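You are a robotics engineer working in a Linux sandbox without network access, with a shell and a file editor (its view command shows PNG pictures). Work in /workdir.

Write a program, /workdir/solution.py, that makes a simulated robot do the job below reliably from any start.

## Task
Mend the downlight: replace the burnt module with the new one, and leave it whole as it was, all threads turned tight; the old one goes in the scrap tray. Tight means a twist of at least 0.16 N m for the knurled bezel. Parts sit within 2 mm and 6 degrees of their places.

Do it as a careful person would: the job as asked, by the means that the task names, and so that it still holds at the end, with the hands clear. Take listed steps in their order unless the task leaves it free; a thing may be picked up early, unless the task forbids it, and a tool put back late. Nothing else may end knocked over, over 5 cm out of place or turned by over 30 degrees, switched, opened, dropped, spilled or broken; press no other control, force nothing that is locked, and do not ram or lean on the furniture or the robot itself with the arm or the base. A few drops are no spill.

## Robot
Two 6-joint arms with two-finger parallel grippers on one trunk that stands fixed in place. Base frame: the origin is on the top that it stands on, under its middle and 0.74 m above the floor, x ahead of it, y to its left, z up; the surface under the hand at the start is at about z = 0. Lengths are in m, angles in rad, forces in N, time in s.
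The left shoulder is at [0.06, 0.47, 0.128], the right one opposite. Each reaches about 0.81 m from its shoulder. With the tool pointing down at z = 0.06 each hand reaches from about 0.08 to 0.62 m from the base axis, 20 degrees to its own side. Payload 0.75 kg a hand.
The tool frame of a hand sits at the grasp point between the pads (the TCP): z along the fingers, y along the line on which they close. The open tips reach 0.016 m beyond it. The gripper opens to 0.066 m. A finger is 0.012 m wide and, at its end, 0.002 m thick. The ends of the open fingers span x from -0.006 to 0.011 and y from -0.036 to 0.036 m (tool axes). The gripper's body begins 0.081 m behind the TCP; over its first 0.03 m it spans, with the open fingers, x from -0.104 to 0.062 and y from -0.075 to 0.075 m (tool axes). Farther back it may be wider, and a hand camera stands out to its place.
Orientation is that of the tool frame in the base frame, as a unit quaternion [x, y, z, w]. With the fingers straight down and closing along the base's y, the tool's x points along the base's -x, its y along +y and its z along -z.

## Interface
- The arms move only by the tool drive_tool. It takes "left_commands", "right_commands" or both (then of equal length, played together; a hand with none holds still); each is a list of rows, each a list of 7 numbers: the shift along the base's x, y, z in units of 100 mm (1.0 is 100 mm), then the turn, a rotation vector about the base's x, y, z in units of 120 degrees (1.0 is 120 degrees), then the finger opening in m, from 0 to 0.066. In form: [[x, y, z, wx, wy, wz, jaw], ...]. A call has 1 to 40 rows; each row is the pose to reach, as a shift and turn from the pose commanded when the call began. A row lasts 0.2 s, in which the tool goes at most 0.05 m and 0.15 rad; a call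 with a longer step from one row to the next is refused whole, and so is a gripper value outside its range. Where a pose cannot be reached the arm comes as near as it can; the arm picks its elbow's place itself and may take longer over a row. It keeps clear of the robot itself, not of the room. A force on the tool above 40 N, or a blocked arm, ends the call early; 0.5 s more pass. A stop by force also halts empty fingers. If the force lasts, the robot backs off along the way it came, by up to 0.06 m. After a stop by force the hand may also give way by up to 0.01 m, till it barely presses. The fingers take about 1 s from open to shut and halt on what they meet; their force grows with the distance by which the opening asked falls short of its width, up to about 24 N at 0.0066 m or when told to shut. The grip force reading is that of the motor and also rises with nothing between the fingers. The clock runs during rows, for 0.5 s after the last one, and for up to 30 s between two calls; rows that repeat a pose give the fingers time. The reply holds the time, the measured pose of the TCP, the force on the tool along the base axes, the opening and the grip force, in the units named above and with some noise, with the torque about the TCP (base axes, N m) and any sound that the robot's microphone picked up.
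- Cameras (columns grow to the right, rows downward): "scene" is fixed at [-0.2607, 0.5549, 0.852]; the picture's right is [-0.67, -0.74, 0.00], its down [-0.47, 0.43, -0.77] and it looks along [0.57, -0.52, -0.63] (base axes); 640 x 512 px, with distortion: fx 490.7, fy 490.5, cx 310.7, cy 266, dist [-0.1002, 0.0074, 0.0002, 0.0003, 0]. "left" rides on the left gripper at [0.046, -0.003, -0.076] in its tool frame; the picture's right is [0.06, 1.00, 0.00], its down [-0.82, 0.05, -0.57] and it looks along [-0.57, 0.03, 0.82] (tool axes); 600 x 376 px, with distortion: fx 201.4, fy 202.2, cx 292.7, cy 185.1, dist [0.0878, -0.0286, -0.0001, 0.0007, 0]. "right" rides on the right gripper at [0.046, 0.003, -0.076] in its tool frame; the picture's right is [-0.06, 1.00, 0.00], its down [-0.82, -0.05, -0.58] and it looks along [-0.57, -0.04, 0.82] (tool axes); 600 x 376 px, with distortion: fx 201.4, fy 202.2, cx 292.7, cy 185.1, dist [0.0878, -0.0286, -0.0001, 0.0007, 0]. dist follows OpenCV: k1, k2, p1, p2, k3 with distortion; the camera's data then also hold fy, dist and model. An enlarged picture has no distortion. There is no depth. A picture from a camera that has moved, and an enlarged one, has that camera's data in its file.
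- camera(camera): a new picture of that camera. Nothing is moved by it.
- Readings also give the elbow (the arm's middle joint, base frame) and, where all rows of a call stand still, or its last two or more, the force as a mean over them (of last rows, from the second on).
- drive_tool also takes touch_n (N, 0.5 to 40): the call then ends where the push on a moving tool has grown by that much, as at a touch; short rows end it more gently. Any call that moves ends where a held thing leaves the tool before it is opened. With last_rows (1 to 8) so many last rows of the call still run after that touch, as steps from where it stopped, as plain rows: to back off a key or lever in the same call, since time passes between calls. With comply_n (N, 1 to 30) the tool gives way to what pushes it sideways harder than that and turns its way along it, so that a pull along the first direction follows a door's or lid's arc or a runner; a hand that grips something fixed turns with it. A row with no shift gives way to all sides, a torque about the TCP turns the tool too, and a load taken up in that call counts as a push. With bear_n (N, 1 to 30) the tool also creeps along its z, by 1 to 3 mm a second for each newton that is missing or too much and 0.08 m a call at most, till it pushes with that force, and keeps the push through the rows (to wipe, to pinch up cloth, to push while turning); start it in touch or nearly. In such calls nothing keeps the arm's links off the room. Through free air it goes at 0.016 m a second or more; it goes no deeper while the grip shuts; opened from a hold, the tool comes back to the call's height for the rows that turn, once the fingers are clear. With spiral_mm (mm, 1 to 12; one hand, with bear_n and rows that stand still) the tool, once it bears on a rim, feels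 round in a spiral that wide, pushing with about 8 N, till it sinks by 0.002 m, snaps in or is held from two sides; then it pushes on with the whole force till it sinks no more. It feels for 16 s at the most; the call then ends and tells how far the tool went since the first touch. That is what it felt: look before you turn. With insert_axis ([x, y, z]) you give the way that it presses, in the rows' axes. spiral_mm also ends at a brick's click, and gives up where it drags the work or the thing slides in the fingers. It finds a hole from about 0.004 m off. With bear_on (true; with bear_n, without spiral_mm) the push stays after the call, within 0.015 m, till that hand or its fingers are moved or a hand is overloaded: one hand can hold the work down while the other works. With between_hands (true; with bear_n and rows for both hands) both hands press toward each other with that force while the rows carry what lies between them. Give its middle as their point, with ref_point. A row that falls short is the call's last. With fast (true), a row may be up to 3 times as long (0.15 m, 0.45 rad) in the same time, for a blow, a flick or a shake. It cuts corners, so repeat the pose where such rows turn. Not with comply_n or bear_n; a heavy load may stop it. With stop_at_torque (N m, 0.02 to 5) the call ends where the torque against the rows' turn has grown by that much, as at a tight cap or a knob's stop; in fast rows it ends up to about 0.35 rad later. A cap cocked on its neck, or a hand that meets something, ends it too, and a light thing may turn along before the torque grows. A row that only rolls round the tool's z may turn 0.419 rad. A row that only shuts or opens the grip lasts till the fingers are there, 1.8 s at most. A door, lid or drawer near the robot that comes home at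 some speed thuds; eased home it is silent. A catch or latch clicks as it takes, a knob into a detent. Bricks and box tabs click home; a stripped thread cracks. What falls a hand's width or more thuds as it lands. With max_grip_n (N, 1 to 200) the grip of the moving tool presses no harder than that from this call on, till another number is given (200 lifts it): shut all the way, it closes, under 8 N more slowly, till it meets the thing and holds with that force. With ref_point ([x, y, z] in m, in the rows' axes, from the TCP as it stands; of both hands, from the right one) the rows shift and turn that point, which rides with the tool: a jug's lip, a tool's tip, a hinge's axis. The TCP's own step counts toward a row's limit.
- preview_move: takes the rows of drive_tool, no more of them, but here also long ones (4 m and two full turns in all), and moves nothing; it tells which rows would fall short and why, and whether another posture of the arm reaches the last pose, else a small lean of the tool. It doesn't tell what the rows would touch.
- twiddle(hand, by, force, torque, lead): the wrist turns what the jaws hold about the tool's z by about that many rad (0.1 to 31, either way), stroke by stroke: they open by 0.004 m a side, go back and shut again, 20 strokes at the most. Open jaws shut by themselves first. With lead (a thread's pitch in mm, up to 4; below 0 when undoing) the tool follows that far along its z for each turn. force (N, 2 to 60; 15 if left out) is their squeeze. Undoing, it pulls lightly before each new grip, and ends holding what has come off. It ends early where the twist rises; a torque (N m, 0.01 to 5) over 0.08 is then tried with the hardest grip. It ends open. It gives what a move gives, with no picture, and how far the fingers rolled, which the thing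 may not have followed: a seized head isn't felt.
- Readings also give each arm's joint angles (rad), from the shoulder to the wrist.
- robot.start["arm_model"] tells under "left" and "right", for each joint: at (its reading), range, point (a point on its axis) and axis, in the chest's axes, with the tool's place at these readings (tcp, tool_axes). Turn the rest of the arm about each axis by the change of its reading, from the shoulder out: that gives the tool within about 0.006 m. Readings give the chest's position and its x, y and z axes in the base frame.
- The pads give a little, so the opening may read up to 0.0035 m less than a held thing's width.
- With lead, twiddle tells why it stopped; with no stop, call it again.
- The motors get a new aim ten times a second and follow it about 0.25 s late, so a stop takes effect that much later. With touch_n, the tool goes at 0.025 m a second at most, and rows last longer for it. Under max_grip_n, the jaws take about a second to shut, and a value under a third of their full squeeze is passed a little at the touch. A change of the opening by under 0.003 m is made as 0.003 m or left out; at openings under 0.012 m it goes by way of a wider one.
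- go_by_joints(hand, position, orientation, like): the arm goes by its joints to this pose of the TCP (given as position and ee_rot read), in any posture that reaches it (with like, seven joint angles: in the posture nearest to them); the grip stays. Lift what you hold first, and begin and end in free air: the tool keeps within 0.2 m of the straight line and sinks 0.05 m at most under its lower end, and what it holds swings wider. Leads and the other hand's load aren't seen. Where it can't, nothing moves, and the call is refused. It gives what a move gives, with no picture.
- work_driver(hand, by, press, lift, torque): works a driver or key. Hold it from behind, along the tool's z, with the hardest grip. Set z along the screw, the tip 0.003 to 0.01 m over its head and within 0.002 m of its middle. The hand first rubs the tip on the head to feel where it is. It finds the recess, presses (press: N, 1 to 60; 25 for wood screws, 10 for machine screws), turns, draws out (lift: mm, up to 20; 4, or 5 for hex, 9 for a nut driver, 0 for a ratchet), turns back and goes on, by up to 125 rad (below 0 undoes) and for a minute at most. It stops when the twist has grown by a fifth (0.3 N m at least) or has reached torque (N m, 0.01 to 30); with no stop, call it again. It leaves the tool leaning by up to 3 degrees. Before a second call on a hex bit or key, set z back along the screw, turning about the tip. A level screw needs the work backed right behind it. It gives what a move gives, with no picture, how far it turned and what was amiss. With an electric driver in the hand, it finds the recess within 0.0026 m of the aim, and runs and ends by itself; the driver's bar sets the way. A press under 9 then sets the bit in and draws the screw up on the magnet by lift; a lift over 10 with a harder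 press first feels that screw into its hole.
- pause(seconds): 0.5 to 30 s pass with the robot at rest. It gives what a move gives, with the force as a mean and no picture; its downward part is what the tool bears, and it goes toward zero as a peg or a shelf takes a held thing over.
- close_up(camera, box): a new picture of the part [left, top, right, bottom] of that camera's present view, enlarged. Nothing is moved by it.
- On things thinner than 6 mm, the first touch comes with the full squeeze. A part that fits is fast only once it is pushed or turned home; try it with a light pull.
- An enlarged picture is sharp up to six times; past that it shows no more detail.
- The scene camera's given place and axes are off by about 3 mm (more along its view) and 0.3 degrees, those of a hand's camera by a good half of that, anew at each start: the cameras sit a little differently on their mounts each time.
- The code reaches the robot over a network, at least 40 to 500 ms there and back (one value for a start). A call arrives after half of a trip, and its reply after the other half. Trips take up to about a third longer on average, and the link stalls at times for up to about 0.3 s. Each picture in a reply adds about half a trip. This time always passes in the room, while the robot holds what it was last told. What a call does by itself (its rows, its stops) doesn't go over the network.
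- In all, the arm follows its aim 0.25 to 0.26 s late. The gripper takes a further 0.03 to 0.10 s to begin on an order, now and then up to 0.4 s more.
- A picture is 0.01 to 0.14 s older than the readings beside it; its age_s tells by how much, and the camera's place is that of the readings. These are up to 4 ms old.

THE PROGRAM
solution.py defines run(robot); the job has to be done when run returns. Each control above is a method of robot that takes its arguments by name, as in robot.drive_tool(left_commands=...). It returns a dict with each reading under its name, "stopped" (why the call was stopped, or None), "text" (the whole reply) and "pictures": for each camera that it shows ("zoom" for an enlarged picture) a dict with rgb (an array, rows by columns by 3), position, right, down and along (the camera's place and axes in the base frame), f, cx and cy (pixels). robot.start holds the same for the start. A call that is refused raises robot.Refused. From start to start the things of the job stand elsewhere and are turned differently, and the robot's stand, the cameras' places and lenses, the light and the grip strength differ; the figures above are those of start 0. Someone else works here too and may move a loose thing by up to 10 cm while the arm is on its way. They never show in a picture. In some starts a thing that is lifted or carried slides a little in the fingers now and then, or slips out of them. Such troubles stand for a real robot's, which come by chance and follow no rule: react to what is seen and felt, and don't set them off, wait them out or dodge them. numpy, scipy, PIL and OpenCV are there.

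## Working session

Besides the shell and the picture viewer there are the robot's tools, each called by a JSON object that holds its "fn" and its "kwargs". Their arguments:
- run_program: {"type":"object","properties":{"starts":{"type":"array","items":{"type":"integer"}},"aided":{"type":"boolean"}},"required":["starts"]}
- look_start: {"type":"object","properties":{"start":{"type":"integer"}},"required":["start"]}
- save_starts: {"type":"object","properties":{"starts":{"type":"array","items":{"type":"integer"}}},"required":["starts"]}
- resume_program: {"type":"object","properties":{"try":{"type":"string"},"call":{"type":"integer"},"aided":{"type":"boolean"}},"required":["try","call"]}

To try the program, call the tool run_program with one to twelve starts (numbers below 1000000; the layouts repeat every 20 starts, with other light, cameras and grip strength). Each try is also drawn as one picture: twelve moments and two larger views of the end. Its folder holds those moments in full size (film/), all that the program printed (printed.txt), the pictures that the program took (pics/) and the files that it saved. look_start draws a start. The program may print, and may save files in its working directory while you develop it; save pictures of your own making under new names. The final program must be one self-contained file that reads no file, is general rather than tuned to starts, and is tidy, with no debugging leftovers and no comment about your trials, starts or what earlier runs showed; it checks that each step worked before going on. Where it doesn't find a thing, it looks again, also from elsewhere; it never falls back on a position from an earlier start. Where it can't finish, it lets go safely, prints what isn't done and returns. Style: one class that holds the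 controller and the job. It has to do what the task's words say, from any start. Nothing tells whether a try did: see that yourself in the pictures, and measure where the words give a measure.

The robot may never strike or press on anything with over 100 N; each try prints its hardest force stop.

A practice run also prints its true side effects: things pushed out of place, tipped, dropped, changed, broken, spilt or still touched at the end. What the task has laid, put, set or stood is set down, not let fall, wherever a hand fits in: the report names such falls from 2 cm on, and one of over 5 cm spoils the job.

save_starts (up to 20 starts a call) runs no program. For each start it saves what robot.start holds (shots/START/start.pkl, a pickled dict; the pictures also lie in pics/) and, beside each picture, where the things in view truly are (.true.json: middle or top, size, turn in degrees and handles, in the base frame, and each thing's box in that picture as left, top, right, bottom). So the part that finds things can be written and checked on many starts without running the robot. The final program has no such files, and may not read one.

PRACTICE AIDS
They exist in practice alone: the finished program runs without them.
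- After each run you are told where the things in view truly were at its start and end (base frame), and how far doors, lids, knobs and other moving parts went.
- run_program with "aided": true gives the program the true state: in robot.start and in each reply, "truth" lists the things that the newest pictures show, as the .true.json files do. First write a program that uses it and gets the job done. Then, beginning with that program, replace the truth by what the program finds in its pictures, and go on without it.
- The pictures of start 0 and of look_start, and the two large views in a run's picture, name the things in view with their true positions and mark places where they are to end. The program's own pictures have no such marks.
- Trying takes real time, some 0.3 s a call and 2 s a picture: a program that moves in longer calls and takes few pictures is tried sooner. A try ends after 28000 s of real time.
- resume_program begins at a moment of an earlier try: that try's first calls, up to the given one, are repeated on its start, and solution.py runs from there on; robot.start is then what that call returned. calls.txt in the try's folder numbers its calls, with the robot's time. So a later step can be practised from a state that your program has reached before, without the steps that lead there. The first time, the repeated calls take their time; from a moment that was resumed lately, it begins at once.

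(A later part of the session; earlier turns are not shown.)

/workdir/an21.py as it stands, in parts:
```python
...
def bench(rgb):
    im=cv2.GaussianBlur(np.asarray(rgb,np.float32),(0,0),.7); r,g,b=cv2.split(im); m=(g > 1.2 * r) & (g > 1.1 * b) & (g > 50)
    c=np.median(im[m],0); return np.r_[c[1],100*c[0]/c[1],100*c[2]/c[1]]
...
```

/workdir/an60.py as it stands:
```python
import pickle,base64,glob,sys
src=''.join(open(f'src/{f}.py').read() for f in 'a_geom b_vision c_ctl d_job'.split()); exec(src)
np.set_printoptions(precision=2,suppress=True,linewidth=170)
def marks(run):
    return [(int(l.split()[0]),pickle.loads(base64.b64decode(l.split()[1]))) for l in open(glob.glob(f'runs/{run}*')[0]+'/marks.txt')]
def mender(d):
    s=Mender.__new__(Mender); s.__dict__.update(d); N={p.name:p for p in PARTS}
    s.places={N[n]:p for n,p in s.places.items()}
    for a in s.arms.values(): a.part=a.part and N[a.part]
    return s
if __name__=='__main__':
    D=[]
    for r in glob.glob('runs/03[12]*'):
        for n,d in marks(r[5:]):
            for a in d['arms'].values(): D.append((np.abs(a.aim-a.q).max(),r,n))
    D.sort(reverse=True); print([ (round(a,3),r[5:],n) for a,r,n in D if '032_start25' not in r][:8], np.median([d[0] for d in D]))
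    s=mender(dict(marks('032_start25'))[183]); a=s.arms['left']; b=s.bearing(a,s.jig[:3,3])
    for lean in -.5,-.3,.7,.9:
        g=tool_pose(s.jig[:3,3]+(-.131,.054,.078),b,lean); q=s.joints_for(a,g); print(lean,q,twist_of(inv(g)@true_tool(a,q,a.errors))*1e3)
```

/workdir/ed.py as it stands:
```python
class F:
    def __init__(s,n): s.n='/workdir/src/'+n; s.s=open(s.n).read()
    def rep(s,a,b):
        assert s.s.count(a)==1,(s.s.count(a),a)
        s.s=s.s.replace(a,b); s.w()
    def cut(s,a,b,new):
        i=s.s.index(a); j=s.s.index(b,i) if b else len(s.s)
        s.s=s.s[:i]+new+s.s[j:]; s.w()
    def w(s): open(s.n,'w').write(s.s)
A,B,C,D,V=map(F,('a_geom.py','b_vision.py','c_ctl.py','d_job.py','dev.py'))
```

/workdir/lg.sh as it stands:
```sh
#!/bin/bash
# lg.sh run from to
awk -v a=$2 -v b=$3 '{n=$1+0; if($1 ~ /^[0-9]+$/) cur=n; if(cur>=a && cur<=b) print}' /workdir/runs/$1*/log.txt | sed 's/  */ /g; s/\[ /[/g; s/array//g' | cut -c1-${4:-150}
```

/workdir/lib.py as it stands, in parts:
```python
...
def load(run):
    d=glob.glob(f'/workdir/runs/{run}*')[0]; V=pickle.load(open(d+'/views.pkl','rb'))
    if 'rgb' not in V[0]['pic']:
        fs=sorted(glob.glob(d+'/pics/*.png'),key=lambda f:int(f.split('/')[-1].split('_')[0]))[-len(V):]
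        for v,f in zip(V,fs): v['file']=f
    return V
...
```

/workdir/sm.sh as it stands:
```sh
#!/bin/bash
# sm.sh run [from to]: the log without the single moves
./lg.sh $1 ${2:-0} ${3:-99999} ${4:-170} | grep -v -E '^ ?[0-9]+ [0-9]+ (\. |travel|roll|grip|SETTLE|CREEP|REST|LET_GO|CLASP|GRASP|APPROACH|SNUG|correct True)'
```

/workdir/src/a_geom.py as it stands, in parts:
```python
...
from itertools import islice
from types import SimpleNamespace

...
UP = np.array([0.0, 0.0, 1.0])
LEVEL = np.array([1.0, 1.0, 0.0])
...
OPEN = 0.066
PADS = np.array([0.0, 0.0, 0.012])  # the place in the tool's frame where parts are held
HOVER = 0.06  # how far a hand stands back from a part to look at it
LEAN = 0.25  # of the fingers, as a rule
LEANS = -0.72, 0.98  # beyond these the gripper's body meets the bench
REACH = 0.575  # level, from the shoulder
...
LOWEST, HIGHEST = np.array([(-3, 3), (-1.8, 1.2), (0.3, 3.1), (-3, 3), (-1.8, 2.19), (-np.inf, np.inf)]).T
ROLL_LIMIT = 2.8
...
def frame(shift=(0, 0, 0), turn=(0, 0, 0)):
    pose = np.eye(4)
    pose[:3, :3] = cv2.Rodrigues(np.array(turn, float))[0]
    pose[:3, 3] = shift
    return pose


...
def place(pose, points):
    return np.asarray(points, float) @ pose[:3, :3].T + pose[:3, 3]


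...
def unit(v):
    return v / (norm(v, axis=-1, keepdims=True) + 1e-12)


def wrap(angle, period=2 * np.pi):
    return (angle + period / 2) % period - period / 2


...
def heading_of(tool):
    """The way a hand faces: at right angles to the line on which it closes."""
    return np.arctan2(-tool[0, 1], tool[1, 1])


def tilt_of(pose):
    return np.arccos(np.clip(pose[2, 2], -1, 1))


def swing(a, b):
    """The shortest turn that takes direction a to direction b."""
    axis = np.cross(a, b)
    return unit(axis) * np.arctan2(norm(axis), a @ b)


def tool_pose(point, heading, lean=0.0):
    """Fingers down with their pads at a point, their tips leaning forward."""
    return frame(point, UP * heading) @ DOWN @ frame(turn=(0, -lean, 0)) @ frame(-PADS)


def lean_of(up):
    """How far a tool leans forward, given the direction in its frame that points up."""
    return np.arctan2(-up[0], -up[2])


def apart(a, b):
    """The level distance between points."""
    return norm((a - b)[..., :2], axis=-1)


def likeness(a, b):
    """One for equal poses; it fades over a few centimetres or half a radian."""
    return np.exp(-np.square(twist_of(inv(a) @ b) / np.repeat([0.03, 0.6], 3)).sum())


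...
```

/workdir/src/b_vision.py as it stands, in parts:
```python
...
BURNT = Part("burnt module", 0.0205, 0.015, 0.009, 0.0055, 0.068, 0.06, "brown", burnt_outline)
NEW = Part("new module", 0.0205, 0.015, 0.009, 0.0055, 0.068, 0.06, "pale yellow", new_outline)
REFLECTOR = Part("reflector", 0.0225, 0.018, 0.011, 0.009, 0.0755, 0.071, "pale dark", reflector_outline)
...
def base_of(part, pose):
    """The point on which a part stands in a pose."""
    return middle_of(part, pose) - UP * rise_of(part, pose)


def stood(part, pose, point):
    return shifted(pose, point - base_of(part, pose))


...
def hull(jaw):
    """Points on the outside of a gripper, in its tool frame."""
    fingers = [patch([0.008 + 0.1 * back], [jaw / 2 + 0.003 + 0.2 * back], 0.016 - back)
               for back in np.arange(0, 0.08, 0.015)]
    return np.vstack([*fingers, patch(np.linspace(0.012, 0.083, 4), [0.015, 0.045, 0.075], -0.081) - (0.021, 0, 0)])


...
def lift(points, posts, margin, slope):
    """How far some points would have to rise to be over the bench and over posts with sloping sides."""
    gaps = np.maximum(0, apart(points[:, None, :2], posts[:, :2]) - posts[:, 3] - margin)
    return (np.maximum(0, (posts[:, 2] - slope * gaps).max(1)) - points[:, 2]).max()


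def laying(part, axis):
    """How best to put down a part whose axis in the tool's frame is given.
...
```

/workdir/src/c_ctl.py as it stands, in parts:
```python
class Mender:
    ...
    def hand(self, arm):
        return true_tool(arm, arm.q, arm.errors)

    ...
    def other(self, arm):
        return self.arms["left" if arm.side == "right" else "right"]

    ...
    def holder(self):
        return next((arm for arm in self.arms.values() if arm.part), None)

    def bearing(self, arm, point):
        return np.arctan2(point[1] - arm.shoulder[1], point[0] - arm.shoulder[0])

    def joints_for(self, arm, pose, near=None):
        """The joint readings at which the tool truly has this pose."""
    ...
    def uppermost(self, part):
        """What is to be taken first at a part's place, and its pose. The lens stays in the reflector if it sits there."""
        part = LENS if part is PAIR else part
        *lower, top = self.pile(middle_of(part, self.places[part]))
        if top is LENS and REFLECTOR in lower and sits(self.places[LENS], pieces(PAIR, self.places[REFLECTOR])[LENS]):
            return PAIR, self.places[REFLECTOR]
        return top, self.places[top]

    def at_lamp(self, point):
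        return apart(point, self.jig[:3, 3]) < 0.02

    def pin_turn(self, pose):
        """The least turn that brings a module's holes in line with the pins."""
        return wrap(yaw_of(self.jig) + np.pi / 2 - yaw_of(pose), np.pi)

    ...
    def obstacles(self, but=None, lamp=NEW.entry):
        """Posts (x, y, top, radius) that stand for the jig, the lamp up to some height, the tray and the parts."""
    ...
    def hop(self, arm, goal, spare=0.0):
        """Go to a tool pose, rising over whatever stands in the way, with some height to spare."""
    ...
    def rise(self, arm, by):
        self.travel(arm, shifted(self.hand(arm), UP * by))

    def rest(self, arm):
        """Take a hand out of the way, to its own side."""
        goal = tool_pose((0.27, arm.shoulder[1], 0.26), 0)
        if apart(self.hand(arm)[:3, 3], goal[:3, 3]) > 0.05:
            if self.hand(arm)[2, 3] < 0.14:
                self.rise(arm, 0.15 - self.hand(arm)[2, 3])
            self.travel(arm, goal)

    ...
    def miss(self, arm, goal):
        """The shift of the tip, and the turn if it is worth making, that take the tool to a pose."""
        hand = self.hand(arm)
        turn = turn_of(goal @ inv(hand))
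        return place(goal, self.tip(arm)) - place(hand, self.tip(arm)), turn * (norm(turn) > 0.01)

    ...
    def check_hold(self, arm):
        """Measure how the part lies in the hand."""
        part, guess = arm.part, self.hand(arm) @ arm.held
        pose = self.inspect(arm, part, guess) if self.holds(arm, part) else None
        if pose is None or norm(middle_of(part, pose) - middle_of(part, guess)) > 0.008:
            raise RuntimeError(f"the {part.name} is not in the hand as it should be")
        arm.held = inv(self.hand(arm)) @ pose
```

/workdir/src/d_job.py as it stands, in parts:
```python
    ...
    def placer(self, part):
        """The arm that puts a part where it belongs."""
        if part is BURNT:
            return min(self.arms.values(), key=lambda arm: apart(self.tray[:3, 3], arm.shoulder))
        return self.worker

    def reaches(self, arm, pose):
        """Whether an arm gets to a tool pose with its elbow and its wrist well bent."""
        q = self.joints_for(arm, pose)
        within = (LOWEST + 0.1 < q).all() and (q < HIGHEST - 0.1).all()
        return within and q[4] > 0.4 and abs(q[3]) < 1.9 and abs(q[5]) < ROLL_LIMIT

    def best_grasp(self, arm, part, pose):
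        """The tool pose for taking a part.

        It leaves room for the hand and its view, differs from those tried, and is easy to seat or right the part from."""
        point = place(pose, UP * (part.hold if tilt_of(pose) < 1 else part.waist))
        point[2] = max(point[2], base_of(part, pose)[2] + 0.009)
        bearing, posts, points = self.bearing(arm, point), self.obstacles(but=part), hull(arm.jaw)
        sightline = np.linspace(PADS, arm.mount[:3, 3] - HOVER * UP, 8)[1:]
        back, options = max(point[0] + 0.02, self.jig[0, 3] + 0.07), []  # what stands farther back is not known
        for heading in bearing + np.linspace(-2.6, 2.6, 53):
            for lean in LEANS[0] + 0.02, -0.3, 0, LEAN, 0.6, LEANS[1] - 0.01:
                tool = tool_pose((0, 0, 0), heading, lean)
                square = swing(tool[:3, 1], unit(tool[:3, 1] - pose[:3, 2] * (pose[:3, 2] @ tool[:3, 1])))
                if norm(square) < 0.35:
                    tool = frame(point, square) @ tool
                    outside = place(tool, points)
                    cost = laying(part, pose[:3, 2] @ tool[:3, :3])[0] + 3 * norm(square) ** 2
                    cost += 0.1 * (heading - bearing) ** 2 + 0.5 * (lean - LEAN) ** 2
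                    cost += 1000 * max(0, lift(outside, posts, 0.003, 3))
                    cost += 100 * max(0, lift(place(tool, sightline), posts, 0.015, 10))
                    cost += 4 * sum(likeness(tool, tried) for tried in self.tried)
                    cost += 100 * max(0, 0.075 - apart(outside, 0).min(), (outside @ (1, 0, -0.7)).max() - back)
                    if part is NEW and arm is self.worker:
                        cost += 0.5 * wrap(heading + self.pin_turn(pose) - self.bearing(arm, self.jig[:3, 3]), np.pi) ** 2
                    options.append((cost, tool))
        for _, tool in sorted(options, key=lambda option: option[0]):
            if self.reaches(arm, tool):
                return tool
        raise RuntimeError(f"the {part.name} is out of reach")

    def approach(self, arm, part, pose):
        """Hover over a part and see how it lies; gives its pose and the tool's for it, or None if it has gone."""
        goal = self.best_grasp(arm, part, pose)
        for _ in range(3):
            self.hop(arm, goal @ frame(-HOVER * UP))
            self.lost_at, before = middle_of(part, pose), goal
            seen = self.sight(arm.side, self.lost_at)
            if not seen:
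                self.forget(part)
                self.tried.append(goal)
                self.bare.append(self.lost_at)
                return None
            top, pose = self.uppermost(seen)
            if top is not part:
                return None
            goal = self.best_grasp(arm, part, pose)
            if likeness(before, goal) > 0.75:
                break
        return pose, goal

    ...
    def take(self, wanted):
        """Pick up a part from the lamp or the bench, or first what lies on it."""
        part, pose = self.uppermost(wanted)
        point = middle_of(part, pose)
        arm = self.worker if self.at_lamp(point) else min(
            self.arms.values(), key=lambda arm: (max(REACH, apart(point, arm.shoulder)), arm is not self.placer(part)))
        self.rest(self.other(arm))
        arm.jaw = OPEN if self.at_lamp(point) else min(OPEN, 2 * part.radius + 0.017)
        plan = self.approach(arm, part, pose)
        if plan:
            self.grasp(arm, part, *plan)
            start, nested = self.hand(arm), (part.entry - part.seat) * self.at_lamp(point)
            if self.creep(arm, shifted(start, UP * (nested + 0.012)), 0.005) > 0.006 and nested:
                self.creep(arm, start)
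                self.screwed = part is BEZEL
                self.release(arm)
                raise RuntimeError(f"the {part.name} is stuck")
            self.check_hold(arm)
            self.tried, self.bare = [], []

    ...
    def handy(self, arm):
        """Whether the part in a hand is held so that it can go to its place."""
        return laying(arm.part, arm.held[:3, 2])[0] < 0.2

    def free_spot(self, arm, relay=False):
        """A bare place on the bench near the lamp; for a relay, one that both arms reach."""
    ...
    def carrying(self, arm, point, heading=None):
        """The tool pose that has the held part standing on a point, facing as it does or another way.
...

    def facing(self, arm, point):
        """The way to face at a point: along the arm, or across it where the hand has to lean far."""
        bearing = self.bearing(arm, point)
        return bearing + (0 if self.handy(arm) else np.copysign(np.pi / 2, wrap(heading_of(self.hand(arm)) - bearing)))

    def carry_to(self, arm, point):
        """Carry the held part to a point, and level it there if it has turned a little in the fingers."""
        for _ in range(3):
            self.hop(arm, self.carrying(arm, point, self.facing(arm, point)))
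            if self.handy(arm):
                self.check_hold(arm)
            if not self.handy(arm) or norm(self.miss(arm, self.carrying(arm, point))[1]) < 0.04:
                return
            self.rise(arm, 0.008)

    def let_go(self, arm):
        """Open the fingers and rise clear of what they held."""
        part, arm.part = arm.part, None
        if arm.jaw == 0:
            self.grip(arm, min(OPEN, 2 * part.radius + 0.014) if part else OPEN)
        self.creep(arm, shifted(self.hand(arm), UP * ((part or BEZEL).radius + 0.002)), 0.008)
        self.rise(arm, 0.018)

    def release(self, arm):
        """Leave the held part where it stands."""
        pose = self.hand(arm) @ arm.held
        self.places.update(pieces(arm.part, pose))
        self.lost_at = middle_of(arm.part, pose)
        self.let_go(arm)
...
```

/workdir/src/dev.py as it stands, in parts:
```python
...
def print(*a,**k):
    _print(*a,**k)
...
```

```bash
cd /workdir; ./sm.sh 034_start42 200 560 | head -150
```

```text
203 269 inspect burnt module at [127.13 29.95 12.32] tilt 0.5 yaw -0.4 d [-0.63 0.79 0.58] 0.3
203 269 ==== step {'new ': [86, -261, 8, 0], 'beze': [142, -101, 26, 0], 'lens': [357, -185, 7, 180], 'refl': [233, 141, 23, 88]}
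FAULT tumble burnt module [-204. 98. 108.]
Trouble: dropped.
207 280 ==== recover {'new ': [86, -261, 8, 0], 'beze': [142, -101, 26, 0], 'lens': [357, -185, 7, 180], 'refl': [233, 141, 23, 88]}
213 287 REVIEW
216 295 sight right [258.67 -102.67 0. ] ['burn'] None
218 299 sight right [258.67 -102.67 0. ] ['burn'] None
220 306 sight right [258.67 -102.67 0. ] ['burn'] None
220 306 ==== step {'new ': [86, -261, 8, 0], 'beze': [142, -101, 26, 0], 'lens': [357, -185, 7, 180], 'refl': [233, 141, 23, 88]}
220 306 FIND
220 306 scan scene burnt module
222 306 sight scene [98.5 -23.5 0. ] ['burn'] share 0.94 score 91 burnt module at [100.37 -24.02 -2.8 ] tilt 179.7 yaw 180.0
222 306 ==== step {'new ': [86, -261, 8, 0], 'beze': [142, -101, 26, 0], 'lens': [357, -185, 7, 180], 'refl': [233, 141, 23, 88], 'burn': [100, -24, 8, 180]}
222 306 TAKE burnt module
226 322 sight left [100.37 -24.02 7.6 ] ['burn'] share 0.95 score 94 burnt module at [108.07 -23.14 12.99] tilt 176.8 yaw -119.5
230 328 sight left [113.9 -18.7 7.5] ['burn'] share 0.95 score 91 burnt module at [112.54 -18.43 -0.7 ] tilt 179.5 yaw -0.0
239 338 inspect burnt module at [114.62 -13.82 11.37] tilt 179.7 yaw 0.0 d [-0.46 2.3 -0.07] 0.2
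239 338 ==== step {'new ': [86, -261, 8, 0], 'beze': [142, -101, 26, 0], 'lens': [357, -185, 7, 180], 'refl': [233, 141, 23, 88]}
239 338 SCRAP left
242 346 inspect burnt module at [248.59 175.99 69.46] tilt 178.9 yaw 111.9 d [0.45 0.66 -0.92] 0.0
243 346 locate scrap tray [261.33 192. ] 10
243 346 ==== step {'new ': [86, -261, 8, 0], 'beze': [142, -101, 26, 0], 'lens': [357, -185, 7, 180], 'refl': [233, 141, 23, 88]}
243 346 SCRAP left
245 353 inspect burnt module at [262.2 192.24 60.74] tilt 179.5 yaw 115.6 d [0.86 1.18 -0.62] 0.1
246 353 locate scrap tray [263.43 192.57] 10
246 353 SET_DOWN left [263.43 192.57 4. ]
248 359 inspect burnt module at [263.41 192.62 16.24] tilt 179.7 yaw 115.0 d [0.8 0.63 -1.21] 0.0
Trouble: the left arm does not get where it is sent.
252 363 ==== recover {'new ': [86, -261, 8, 0], 'beze': [142, -101, 26, 0], 'lens': [357, -185, 7, 180], 'refl': [233, 141, 23, 88]}
253 365 UNLOAD left
274 386 REVIEW
278 395 sight right [258.67 -102.67 0. ] ['burn'] None
280 399 sight right [258.67 -102.67 0. ] ['burn'] None
282 406 sight right [258.67 -102.67 0. ] ['burn'] None
282 406 ==== step {'new ': [86, -261, 8, 0], 'beze': [142, -101, 26, 0], 'lens': [357, -185, 7, 180], 'refl': [233, 141, 23, 88]}
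282 406 FIND
282 406 scan scene burnt module
284 406 sight scene [188.57 32.5 0. ] ['burn'] share 0.97 score 96 burnt module at [188.48 32.05 -3.4 ] tilt 179.8 yaw 180.0
284 406 ==== step {'new ': [86, -261, 8, 0], 'beze': [142, -101, 26, 0], 'lens': [357, -185, 7, 180], 'refl': [233, 141, 23, 88], 'burn': [188, 32, 8, 180]}
284 406 TAKE burnt module
287 419 sight left [188.48 32.05 7.59] ['burn'] share 0.96 score 91 burnt module at [192.36 41.25 -1.27] tilt 177.2 yaw 0.0
298 432 inspect burnt module at [202.07 37.33 12.69] tilt 179.5 yaw -1.9 d [-0.65 -0.32 0.26] 0.6
298 432 ==== step {'new ': [86, -261, 8, 0], 'beze': [142, -101, 26, 0], 'lens': [357, -185, 7, 180], 'refl': [233, 141, 23, 88]}
298 432 SCRAP left
301 436 inspect burnt module at [265.43 191.69 62.14] tilt 178.6 yaw 14.2 d [0.41 0.76 -2.55] 0.5
302 436 locate scrap tray [265.33 194.67] 0
302 436 SET_DOWN left [265.33 194.67 4. ]
304 442 inspect burnt module at [265.58 196.26 12.64] tilt 178.1 yaw 16.5 d [0.17 1.25 -4.23] 1.6
313 450 sight left [266.15 192.42 10.84] ['burn'] share 0.75 score 62 burnt module at [266.42 192.99 3.27] tilt 179.8 yaw 180.0
313 450 ==== step {'new ': [86, -261, 8, 0], 'beze': [142, -101, 26, 0], 'lens': [357, -185, 7, 180], 'refl': [233, 141, 23, 88], 'burn': [266, 193, 11, 180]}
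313 450 TAKE new module
317 459 sight right [85.68 -260.8 7.61] ['new '] share 0.87 score 158 new module at [83.03 -261.79 0.51] tilt 0.0 yaw 103.8
325 468 inspect new module at [84.75 -260.43 12.03] tilt 0.2 yaw 104.0 d [1.58 -0.57 0.57] 0.0
325 468 ==== step {'beze': [142, -101, 26, 0], 'lens': [357, -185, 7, 180], 'refl': [233, 141, 23, 88], 'burn': [266, 193, 11, 180]}
325 468 SEAT right
328 472 inspect new module at [4.15 -3.7 81.46] tilt 1.1 yaw 89.6 d [0.38 -0.96 -0.13] 0.3
352 495 REVIEW
354 496 sight right [258.67 -102.67 0. ] ['new '] share 0.77 score 129 new module at [0.24 -0.92 60.09] tilt 0.2 yaw -90.1
354 496 ==== step {'beze': [142, -101, 26, 0], 'lens': [357, -185, 7, 180], 'refl': [233, 141, 23, 88], 'burn': [266, 193, 11, 180], 'new ': [259, -104, 68, 0]}
354 496 TAKE reflector
358 509 sight left [233.28 140.62 22.87] ['refl'] None
358 509 ==== step {'beze': [142, -101, 26, 0], 'lens': [357, -185, 7, 180], 'burn': [266, 193, 11, 180], 'new ': [259, -104, 68, 0]}
358 509 FIND
358 509 scan scene reflector
360 509 sight scene [385. 147.5 0. ] ['refl'] None
361 509 sight scene [72.5 150. 0. ] ['refl'] None
362 509 sight scene [391.87 251.88 0. ] ['refl'] None
362 509 scan left reflector
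364 509 sight left [165. -122.5 0. ] ['refl'] None
365 509 sight left [86.67 47.5 0. ] ['refl'] None
366 509 sight left [116.67 -180. 0. ] ['refl'] None
366 509 scan right reflector
368 509 sight right [515. -410. 0.] ['refl'] None
369 509 sight right [348.12 -383.12 0. ] ['refl'] None
370 509 sight right [387.5 -612.5 0. ] ['refl'] None
370 509 REVIEW
374 535 sight right [258.67 -102.67 0. ] ['new ', 'refl'] share 0.77 score 127 new module at [0.32 -0.83 59.98] tilt 0.2 yaw -90.1
376 540 scan scene reflector
378 540 sight scene [443.75 113.75 0. ] ['refl'] share 0.88 score 131 reflector at [420.3 104.03 -4.88] tilt 90.1 yaw 153.7
378 540 ==== step {'beze': [142, -101, 26, 0], 'lens': [357, -185, 7, 180], 'burn': [266, 193, 11, 180], 'new ': [259, -103, 68, 0], 'refl': [420, 104, 23, 90]}
378 540 TAKE reflector
380 545 sight left [420.3 104.03 22.52] ['refl'] share 0.88 score 130 reflector at [434.51 113.34 -1.05] tilt 90.4 yaw 168.2
382 547 sight left [434.27 113.9 22.5 ] ['refl'] share 0.85 score 122 reflector at [434.12 114.29 -0.99] tilt 90.4 yaw 168.1
395 560 inspect reflector at [434.88 114.09 10.41] tilt 90.2 yaw 156.8 d [-0.14 -0.43 -0.6 ] 0.3
395 560 ==== step {'beze': [142, -101, 26, 0], 'lens': [357, -185, 7, 180], 'burn': [266, 193, 11, 180], 'new ': [259, -103, 68, 0]}
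396 560 SET_DOWN left [240. 40. 0.]
410 575 sight left [240.29 38.47 23.21] ['refl'] share 0.85 score 123 reflector at [238.68 43.19 0.62] tilt 90.2 yaw -152.2
410 575 ==== step {'beze': [142, -101, 26, 0], 'lens': [357, -185, 7, 180], 'burn': [266, 193, 11, 180], 'new ': [259, -103, 68, 0], 'refl': [239, 43, 23, 90]}
410 575 TAKE reflector
414 589 sight right [238.71 42.78 22.5 ] ['refl'] None
414 589 ==== step {'beze': [142, -101, 26, 0], 'lens': [357, -185, 7, 180], 'burn': [266, 193, 11, 180], 'new ': [259, -103, 68, 0]}
414 589 FIND
414 589 scan scene reflector
416 589 sight scene [242.5 43.75 0. ] ['refl'] share 0.86 score 127 reflector at [222.51 33.18 -3.73] tilt 90.2 yaw -163.6
416 589 ==== step {'beze': [142, -101, 26, 0], 'lens': [357, -185, 7, 180], 'burn': [266, 193, 11, 180], 'new ': [259, -103, 68, 0], 'refl': [223, 33, 23, 90]}
416 589 TAKE reflector
418 599 sight right [222.51 33.18 22.53] ['refl'] share 0.91 score 136 reflector at [218.55 32.89 0.47] tilt 90.0 yaw 88.6
431 612 inspect reflector at [218.5 34.12 14.46] tilt 90.2 yaw -110.4 d [0.04 -0.01 -0.25] 0.1
431 612 ==== step {'beze': [142, -101, 26, 0], 'lens': [357, -185, 7, 180], 'burn': [266, 193, 11, 180], 'new ': [259, -103, 68, 0]}
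432 612 SET_DOWN right [240. -310. 0.]
445 628 sight right [240.14 -309.93 21.97] ['refl'] share 0.90 score 135 reflector at [242. -311.06 -0.5 ] tilt 89.8 yaw -47.0
445 628 ==== step {'beze': [142, -101, 26, 0], 'lens': [357, -185, 7, 180], 'burn': [266, 193, 11, 180], 'new ': [259, -103, 68, 0], 'refl': [242, -311, 23, 90]}
445 628 TAKE reflector
448 639 sight right [242. -311.06 22.5 ] ['refl'] share 0.81 score 113 reflector at [241.44 -310.74 -0.75] tilt 90.0 yaw -141.9
459 651 inspect reflector at [241.43 -310.56 13.18] tilt 90.5 yaw 133.6 d [-0.35 -0.04 -0.44] 0.3
459 651 ==== step {'beze': [142, -101, 26, 0], 'lens': [357, -185, 7, 180], 'burn': [266, 193, 11, 180], 'new ': [259, -103, 68, 0]}
460 651 SET_DOWN right [240. -320. 0.]
471 661 sight right [240.09 -321.05 22.06] ['refl'] share 0.83 score 116 reflector at [242.52 -318.46 0.16] tilt 90.1 yaw 134.1
471 661 ==== step {'beze': [142, -101, 26, 0], 'lens': [357, -185, 7, 180], 'burn': [266, 193, 11, 180], 'new ': [259, -103, 68, 0], 'refl': [243, -318, 23, 90]}
471 661 TAKE reflector
473 663 sight right [242.52 -318.46 22.5 ] ['refl'] share 0.81 score 113 reflector at [242.74 -318.39 0.21] tilt 90.0 yaw 135.6
484 674 inspect reflector at [244.31 -316.43 11.29] tilt 90.1 yaw 54.0 d [0.65 1.25 -0.48] 0.5
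484 674 ==== step {'beze': [142, -101, 26, 0], 'lens': [357, -185, 7, 180], 'burn': [266, 193, 11, 180], 'new ': [259, -103, 68, 0]}
485 674 SET_DOWN right [240. -320. 0.]
497 685 sight right [239.59 -320.57 20.79] ['refl'] share 0.80 score 109 reflector at [239.97 -319.39 -0.55] tilt 90.0 yaw 96.2
497 685 ==== step {'beze': [142, -101, 26, 0], 'lens': [357, -185, 7, 180], 'burn': [266, 193, 11, 180], 'new ': [259, -103, 68, 0], 'refl': [240, -319, 23, 90]}
497 685 TAKE reflector
500 689 sight right [239.97 -319.39 22.5 ] ['refl'] share 0.80 score 110 reflector at [239.6 -319.27 -0.43] tilt 90.0 yaw -66.3
511 700 inspect reflector at [241.05 -318.28 11.14] tilt 90.4 yaw 85.9 d [0.5 0.26 -0.76] 0.1
511 700 ==== step {'beze': [142, -101, 26, 0], 'lens': [357, -185, 7, 180], 'burn': [266, 193, 11, 180], 'new ': [259, -103, 68, 0]}
512 700 SET_DOWN right [240. -310. 0.]
525 712 sight right [240.15 -309.88 22. ] ['refl'] share 0.78 score 106 reflector at [238.82 -310.78 0.23] tilt 90.0 yaw 131.6
525 712 ==== step {'beze': [142, -101, 26, 0], 'lens': [357, -185, 7, 180], 'burn': [266, 193, 11, 180], 'new ': [259, -103, 68, 0], 'refl': [239, -311, 23, 90]}
525 712 TAKE reflector
528 715 sight right [238.82 -310.78 22.5 ] ['refl'] share 0.80 score 111 reflector at [238.75 -310.79 0.38] tilt 90.0 yaw -39.8
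531 725 sight right [238.75 -310.79 22.5 ] ['refl'] share 0.93 score 141 reflector at [239.1 -311.17 -0.02] tilt 89.8 yaw -48.5
534 736 sight right [239.1 -311.17 22.5 ] ['refl'] share 0.84 score 119 reflector at [238.77 -310.61 0.18] tilt 90.0 yaw -51.0
547 757 inspect reflector at [237.81 -311.14 11.94] tilt 90.2 yaw -175.1 d [0.53 -0.08 0.4 ] 0.1
547 757 ==== step {'beze': [142, -101, 26, 0], 'lens': [357, -185, 7, 180], 'burn': [266, 193, 11, 180], 'new ': [259, -103, 68, 0]}
548 757 SET_DOWN right [240. -320. 0.]
559 767 sight right [239.96 -318.85 21.23] ['refl'] share 0.75 score 98 reflector at [239.88 -319.79 -0.61] tilt 91.5 yaw 124.1
559 767 ==== step {'beze': [142, -101, 26, 0], 'lens': [357, -185, 7, 180], 'burn': [266, 193, 11, 180], 'new ': [259, -103, 68, 0], 'refl': [240, -320, 23, 90]}
559 767 TAKE reflector
```

```bash
cd /workdir; ./lg.sh 034_start42 236 256 200
```

```text
236 336 . 5.0 l [-145.8 88.2 17.8] tilt [-0.3 0.6] q6 1.99 F [-1.4, 2.6, -1.0] M [-0.08, 0.03, 0.01] w 0.0399
237 337 . 5.0 l [-144.5 86.7 22.6] tilt [-0.2 1. ] q6 1.97 F [0.3, 1.2, -2.0] M [-0.07, 0.02, 0.0] w 0.0399
238 338 . 4.4 l [-143.6 86.5 26.6] tilt [0.2 0.2] q6 1.97 F [1.7, -3.7, -1.1] M [0.07, 0.04, -0.02] w 0.0399
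239 338 inspect burnt module at [114.62 -13.82 11.37] tilt 179.7 yaw 0.0 d [-0.46 2.3 -0.07] 0.2
239 338 ==== step {'new ': [86, -261, 8, 0], 'beze': [142, -101, 26, 0], 'lens': [357, -185, 7, 180], 'refl': [233, 141, 23, 88]}
239 338 SCRAP left
240 340 travel err [-1.5 0.1 -0.2] l [-144.6 88.2 51.4] tilt [0.2 -0.2] q6 1.94 F [-0.7, -0.1, -2.6] M [-0.05, 0.01, -0.02] w 0.0399
241 346 travel err [0.1 -2.4 10.5] l [-10.2 279.2 79.3] tilt [0.6 -1. ] q6 0.02 F [0.9, -1.9, -0.2] M [0.04, 0.03, 0.02] w 0.0399
242 346 inspect burnt module at [248.59 175.99 69.46] tilt 178.9 yaw 111.9 d [0.45 0.66 -0.92] 0.0
243 346 locate scrap tray [261.33 192. ] 10
243 346 ==== step {'new ': [86, -261, 8, 0], 'beze': [142, -101, 26, 0], 'lens': [357, -185, 7, 180], 'refl': [233, 141, 23, 88]}
243 346 SCRAP left
244 353 travel err [-0.1 -1. 1.4] l [2.9 295. 70.2] tilt [0.4 0.2] q6 -0.04 F [1.6, -1.8, -1.3] M [-0.02, -0.02, -0.03] w 0.0399
245 353 inspect burnt module at [262.2 192.24 60.74] tilt 179.5 yaw 115.6 d [0.86 1.18 -0.62] 0.1
246 353 locate scrap tray [263.43 192.57] 10
246 353 SET_DOWN left [263.43 192.57 4. ]
247 359 travel err [-0.7 -0.6 -0.5] l [4.2 295.9 26.2] tilt [0.2 0.3] q6 0.06 F [0.6, 0.4, 0.4] M [0.01, 0.03, 0.01] w 0.0399
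248 359 inspect burnt module at [263.41 192.62 16.24] tilt 179.7 yaw 115.0 d [0.8 0.63 -1.21] 0.0
248 359 CREEP left 
249 360 . -4.0 l [4.1 294.7 27.9] tilt [0.2 0.2] q6 -0.01 F [0.2, -0.1, 1.0] M [0.03, 0.01, -0.01] w 0.0399
250 361 . -4.0 l [4.1 295.4 24. ] tilt [0.1 0.4] q6 0.10 F [0.8, -0.5, 1.7] M [0.02, 0.05, -0.01] w 0.0399
251 362 . -4.0 l [4. 294.3 20.8] tilt [0.1 0.3] q6 0.08 F [-0.5, -0.6, 1.2] M [0.02, 0.07, 0.01] w 0.0399
Trouble: the left arm does not get where it is sent.
252 363 ==== recover {'new ': [86, -261, 8, 0], 'beze': [142, -101, 26, 0], 'lens': [357, -185, 7, 180], 'refl': [233, 141, 23, 88]}
253 365 UNLOAD left
253 365 CREEP left 0.008
254 366 . 8.0 l [7.7 303. 19. ] tilt [-0.5 1.6] q6 0.26 F [-1.7, -0.2, -3.0] M [-0.01, -0.04, 0.03] w 0.0399
255 367 . 8.0 l [7.1 295.9 27.4] tilt [-0.1 0.6] q6 0.03 F [1.3, 0.7, -2.7] M [-0.05, -0.06, -0.03] w 0.0399
256 368 . 8.0 l [7.6 294.3 35.8] tilt [0.4 0.4] q6 0.05 F [-1.5, 0.3, -2.2] M [-0.04, -0.06, 0.01] w 0.0399
```

```bash
cd /workdir; cat > an64.py <<'E'
from an60 import *
import pickle
L=pickle.load(open(glob.glob('runs/034_start42*')[0]+'/log.pkl','rb'))
for n in range(244,255):
    c,a,r=L[n-1]
    print(n,c,np.array(r.get('left_joint angles',[])),r.get('left_position'),r.get('stopped'), np.array(a.get('left_commands',[[0]])[-1])*100)
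M=marks('034_start42')
for n in 431,445,471,497:
    s=mender([d for k,d in M if k==n][-1])
    a=s.arms['right']
    print(n,s.jig[:3,3],a.shoulder, a.part and a.part.name)
    if a.part: print(a.held[:3,2],laying(a.part,a.held[:3,2]), lean_of(s.hand(a)[2,:3]))
    else:
        part,pose=s.uppermost(REFLECTOR); a.jaw=min(OPEN,2*part.radius+.017)
        g=s.best_grasp(a,part,pose)
        print('  axis',pose[:3,2],'heading',round(wrap(heading_of(g)-s.bearing(a,g[:3,3])),2),'lean',round(lean_of(g[2,:3]),2),laying(part,pose[:3,2]@g[:3,:3]))
        ax=pose[:3,2]; h=np.arctan2(ax[1],ax[0])
        for hh in h,h+np.pi:
            for lean in -.7,-.3,0,.25,.6,.97:
                t=tool_pose(place(pose,UP*part.waist),hh,lean)
                print('    ',round(wrap(hh-s.bearing(a,g[:3,3])),2),lean,round(laying(part,pose[:3,2]@t[:3,:3])[0],2),s.reaches(a,t),s.joints_for(a,t))
E
python an64.py
```

```text
244 drive_tool [ 0.95 -0.23  0.    2.48  0.01  0.31  0.04] [0.2539, 0.1982, 0.0801] None [12.26 16.13 -9.43  1.16  0.43  2.8   0.  ]
245 close_up [] None None [0]
246 camera [] None None [0]
247 drive_tool [ 0.93 -0.09  0.    2.54  0.12  0.12 -0.08] [0.2566, 0.1996, 0.036] None [  2.36   1.4  -49.27   0.78   0.15  -0.13   0.  ]
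248 close_up [] None None [0]
249 drive_tool [ 0.94 -0.08  0.    2.54  0.07  0.1  -0.02] [0.2572, 0.2, 0.0312] None [-2.69 -2.23 -3.86 -0.    0.   -0.    0.  ]
250 drive_tool [ 0.93 -0.07  0.    2.54  0.11  0.08 -0.07] [0.2569, 0.2004, 0.0274] None [ 2.73  2.22 -4.13  0.   -0.    0.    0.  ]
251 drive_tool [ 0.94 -0.05  0.    2.55  0.15  0.07 -0.1 ] [0.257, 0.1994, 0.0241] None [ 0.41 -0.36 -4.02  0.   -0.    0.    0.  ]
252 drive_tool [ 0.93 -0.04  0.    2.55  0.25  0.05 -0.21] [0.2593, 0.1992, 0.0228] None [ 3.54  3.29 -4.15  0.   -0.    0.    0.  ]
253 pause [ 0.93 -0.04  0.    2.55  0.25  0.04 -0.22] [0.2601, 0.1993, 0.0227] None [0]
254 drive_tool [ 0.9  -0.06  0.    2.54  0.26  0.1  -0.24] [0.26, 0.2072, 0.0228] None [ 3.81 -1.15 12.45 -0.    0.   -0.    0.  ]
431 [ 0.26 -0.1   0.  ] [ 0.06 -0.47  0.13] reflector
[ 0.97 -0.   -0.25] (np.float64(3.0000001905869333), array([-0.25, -0.  , -0.97])) 0.2524921684061656
445 [ 0.26 -0.1   0.  ] [ 0.06 -0.47  0.13] None
  axis [ 0.66 -0.75  0.  ] heading -1.58 lean 0.25 (np.float64(3.0), array([-0.25, -0.  , -0.97]))
     -1.58 -0.7 0.39 True [0.23 0.12 2.35 0.62 1.12 0.66]
     -1.58 -0.3 3.3 True [ 0.49 -0.08  2.4   0.32  0.88  1.11]
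     -1.58 0 3.06 True [ 0.74 -0.12  2.42 -0.04  0.81  1.6 ]
     -1.58 0.25 3.0 True [ 0.95 -0.09  2.41 -0.36  0.86  2.01]
     -1.58 0.6 3.12 True [ 1.19  0.06  2.36 -0.65  1.06  2.44]
     -1.58 0.97 3.52 True [ 1.36  0.3   2.29 -0.81  1.3   2.71]
     1.56 -0.7 3.9 True [ 1.25  0.12  2.34 -0.71  1.12 -0.61]
     1.56 -0.3 3.3 True [ 0.99 -0.07  2.4  -0.41  0.88 -1.05]
     1.56 0 3.06 True [ 0.74 -0.12  2.42 -0.05  0.81 -1.54]
     1.56 0.25 3.0 True [ 0.53 -0.09  2.41  0.27  0.86 -1.96]
     1.56 0.6 3.12 True [ 0.29  0.06  2.37  0.57  1.05 -2.39]
     1.56 0.97 0.72 True [ 0.12  0.3   2.29  0.72  1.3  -2.66]
471 [ 0.26 -0.1   0.  ] [ 0.06 -0.47  0.13] None
  axis [ 0.65 -0.76 -0.  ] heading -1.57 lean 0.25 (np.float64(3.0), array([-0.25, -0.  , -0.97]))
     -1.57 -0.7 0.39 True [0.2  0.11 2.36 0.61 1.12 0.65]
     -1.57 -0.3 3.3 True [ 0.46 -0.09  2.42  0.32  0.88  1.09]
     -1.57 0 3.06 True [ 0.72 -0.14  2.43 -0.04  0.81  1.59]
     -1.57 0.25 3.0 True [ 0.93 -0.1   2.42 -0.36  0.86  2.01]
     -1.57 0.6 3.12 True [ 1.18  0.05  2.38 -0.65  1.05  2.44]
     -1.57 0.97 3.52 True [ 1.35  0.29  2.31 -0.81  1.3   2.72]
     1.57 -0.7 3.9 True [ 1.23  0.11  2.36 -0.71  1.12 -0.61]
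     1.57 -0.3 3.3 True [ 0.97 -0.09  2.42 -0.42  0.88 -1.06]
     1.57 0 3.06 True [ 0.72 -0.14  2.43 -0.05  0.81 -1.55]
     1.57 0.25 3.0 True [ 0.51 -0.1   2.42  0.27  0.86 -1.97]
     1.57 0.6 3.12 True [ 0.26  0.05  2.38  0.56  1.05 -2.4 ]
     1.57 0.97 0.72 True [ 0.09  0.29  2.3   0.71  1.3  -2.67]
497 [ 0.26 -0.1   0.  ] [ 0.06 -0.47  0.13] None
  axis [ 0.64 -0.77 -0.  ] heading -1.58 lean 0.25 (np.float64(3.0), array([-0.25, -0.  , -0.97]))
     -1.58 -0.7 0.39 True [0.2  0.1  2.37 0.62 1.11 0.65]
     -1.58 -0.3 3.3 True [ 0.46 -0.1   2.43  0.32  0.88  1.1 ]
     -1.58 0 3.06 True [ 0.72 -0.15  2.44 -0.04  0.81  1.6 ]
     -1.58 0.25 3.0 True [ 0.94 -0.11  2.43 -0.36  0.86  2.02]
     -1.58 0.6 3.12 True [ 1.18  0.05  2.38 -0.65  1.06  2.45]
     -1.58 0.97 3.52 True [ 1.35  0.29  2.31 -0.79  1.3   2.72]
     1.56 -0.7 3.9 True [ 1.24  0.11  2.36 -0.7   1.12 -0.6 ]
     1.56 -0.3 3.3 True [ 0.98 -0.09  2.42 -0.41  0.89 -1.04]
     1.56 0 3.06 True [ 0.72 -0.15  2.44 -0.05  0.81 -1.54]
     1.56 0.25 3.0 True [ 0.51 -0.11  2.43  0.27  0.86 -1.96]
     1.56 0.6 3.12 True [ 0.26  0.04  2.39  0.56  1.05 -2.4 ]
     1.56 0.97 0.72 True [ 0.09  0.28  2.32  0.71  1.29 -2.67]
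```

```bash
cd /workdir; cp -r src src_old7; cat > p1.py <<'E'
from ed import *
D.cut('    def reaches(self','    def approach(self','''    def taker(self, part, point):
        """The arm that takes a part from a place: the one that puts it where it belongs, if it reaches that far."""
        if self.at_lamp(point):
            return self.worker
        return min(self.arms.values(),
                   key=lambda arm: (max(REACH, apart(point, arm.shoulder)), arm is not self.placer(part)))

    def opening(self, part, point):
        return OPEN if self.at_lamp(point) else min(OPEN, 2 * part.radius + 0.017)

    def reaches(self, arm, pose):
        """Whether an arm gets to a tool pose with its elbow and its wrist well bent."""
        q = self.joints_for(arm, pose)
        within = (LOWEST + 0.1 < q).all() and (q < HIGHEST - 0.1).all()
        return within and q[4] > 0.4 and abs(q[3]) < 1.9 and abs(q[5]) < ROLL_LIMIT

    def crowding(self, tool, points, posts):
        """A cost for a hand that comes near posts, the trunk or the unknown things at the back of the bench."""
        outside, back = place(tool, points), max(place(tool, PADS)[0] + 0.02, self.jig[0, 3] + 0.07)
        astray = max(0, 0.075 - apart(outside, 0).min(), (outside @ (1, 0, -0.7)).max() - back)
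        return 1000 * max(0, lift(outside, posts, 0.003, 3)) + 100 * astray

    def grasps(self, arm, part, pose):
        """The costs and tool poses of the ways to take a part, the best first.

        A good one has room and a clear view, differs from those tried, and lets the part be seated or righted."""
        point = place(pose, UP * (part.hold if tilt_of(pose) < 1 else part.waist))
        point[2] = max(point[2], base_of(part, pose)[2] + 0.009)
        bearing, posts, points = self.bearing(arm, point), self.obstacles(but=part), hull(self.opening(part, point))
        sightline, options = np.linspace(PADS, arm.mount[:3, 3] - HOVER * UP, 8)[1:], []
        for heading in bearing + np.linspace(-2.6, 2.6, 53):
            for lean in LEANS[0] + 0.02, -0.3, 0, LEAN, 0.6, LEANS[1] - 0.01:
                tool = tool_pose((0, 0, 0), heading, lean)
                square = swing(tool[:3, 1], unit(tool[:3, 1] - pose[:3, 2] * (pose[:3, 2] @ tool[:3, 1])))
                if norm(square) < 0.35:
                    tool = frame(point, square) @ tool
                    cost = laying(part, pose[:3, 2] @ tool[:3, :3])[0] + 3 * norm(square) ** 2
                    cost += 0.1 * (heading - bearing) ** 2 + 0.5 * (lean - LEAN) ** 2
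                    cost += self.crowding(tool, points, posts)
                    cost += 100 * max(0, lift(place(tool, sightline), posts, 0.015, 10))
                    cost += 4 * sum(likeness(tool, tried) for tried in self.tried)
                    if part is NEW and arm is self.worker:
                        at_pins = heading + self.pin_turn(pose) - self.bearing(arm, self.jig[:3, 3])
                        cost += 0.5 * wrap(at_pins, np.pi) ** 2
                    options.append((cost, tool))
        return ((cost, tool) for cost, tool in sorted(options, key=first) if self.reaches(arm, tool))

    def best_grasp(self, arm, part, pose):
        for _, tool in self.grasps(arm, part, pose):
            return tool
        raise RuntimeError(f"the {part.name} is out of reach")

''')
D.rep('''        arm = self.worker if self.at_lamp(point) else min(
            self.arms.values(), key=lambda arm: (max(REACH, apart(point, arm.shoulder)), arm is not self.placer(part)))
        self.rest(self.other(arm))
        arm.jaw = OPEN if self.at_lamp(point) else min(OPEN, 2 * part.radius + 0.017)
''','''        arm = self.taker(part, point)
        self.rest(self.other(arm))
        arm.jaw = self.opening(part, point)
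''')
D.cut('    def facing(self','    def let_go(self','''    def facing(self, arm, point):
        """The way to face at a point: along the arm if it can, or as suits the next grasp of a part to be righted."""
        part, bearing = arm.part, self.bearing(arm, point)

        def cost(heading):
            tool = self.carrying(arm, point, heading)
            effort = 0.1 * (heading - bearing) ** 2 + 0.01 * wrap(heading - heading_of(self.hand(arm))) ** 2
            if not self.reaches(arm, tool):
                return effort + 100
            if self.handy(arm):
                return effort
            pose = stood(part, tool @ arm.held, point * LEVEL)
            regrasp = next(self.grasps(self.taker(part, point), part, pose), [30])[0]
            return effort + regrasp + self.crowding(pose @ inv(arm.held), hull(OPEN), self.obstacles())

        return min(bearing + np.linspace(-2.4, 2.4, 13), key=cost)

    def carry_to(self, arm, point):
        """Carry the held part to a point, and level it there if it has turned a little in the fingers."""
        for _ in range(3):
            self.hop(arm, self.carrying(arm, point, self.facing(arm, point)))
            if self.handy(arm):
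                self.check_hold(arm)
            if not self.handy(arm) or norm(self.miss(arm, self.carrying(arm, point))[1]) < 0.04:
                return
            self.rise(arm, 0.008)

''')
A.rep('from types import','from operator import itemgetter\nfrom types import')
D.rep('key=first','key=itemgetter(0)')
B.rep('key=lambda option: option[0]','key=itemgetter(0)')
E
python p1.py
cat > an65.py <<'E'
from an60 import *
import time
for run in sorted(glob.glob('runs/03[34]*')):
  for n,d in marks(run[5:]):
    s=mender(d); a=s.holder()
    if not a or (s.handy(a) and a.part is not BURNT): continue
    t=time.time()
    if s.handy(a): p=s.tray[:3,3]+.018*UP
    else:
        s.look=lambda *x: None
        globals()['coverage']=lambda v,spots,*k: np.zeros(len(spots))
        p=s.free_spot(a,a is not s.placer(a.part))+.014*UP
    h=s.facing(a,p); tool=s.carrying(a,p,h); pose=stood(a.part,tool@a.held,p*LEVEL); tk=s.taker(a.part,p)
    c,g=next(s.grasps(tk,a.part,pose))
    if s.handy(a) and abs(h-s.bearing(a,p))<.01: continue
    print(run[5:],n,a.side,a.part.name[:5],p[:2],'rel',round(h-s.bearing(a,p),1),'lean',round(lean_of(tool[2,:3]),2),'q',s.joints_for(a,tool),'tilt',round(np.degrees(tilt_of(pose))),'crowd',round(s.crowding(pose@inv(a.held),hull(OPEN),s.obstacles()),1),'next',tk.side,round(c,2),round(lean_of(g[2,:3]),2),round(time.time()-t,1))
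E
python an65.py 2>&1 | head -120
```

```text
033_start22 225 left burnt [0.27 0.19] rel 0.4 lean 0.6 q [-1.13 -0.05  2.48  0.99  0.4  -1.52] tilt 0 crowd 8.6 next left 0.09 0.0 0.2
033_start22 227 left burnt [0.27 0.19] rel 0.4 lean 0.6 q [-1.13 -0.05  2.48  0.99  0.4  -1.52] tilt 0 crowd 8.6 next left 0.09 0.0 0.2
Traceback (most recent call last):
  File "/workdir/an65.py", line 12, in <module>
    p=s.free_spot(a,a is not s.placer(a.part))+.014*UP
      ~~~~~~~~~~~^^^^^^^^^^^^^^^^^^^^^^^^^^^^^
  File "<string>", line 1298, in free_spot
  File "<string>", line 491, in coverage
  File "<string>", line 485, in shows
  File "<string>", line 486, in shows
  File "<string>", line 215, in mask
AttributeError: 'NoneType' object has no attribute 'masks'
```

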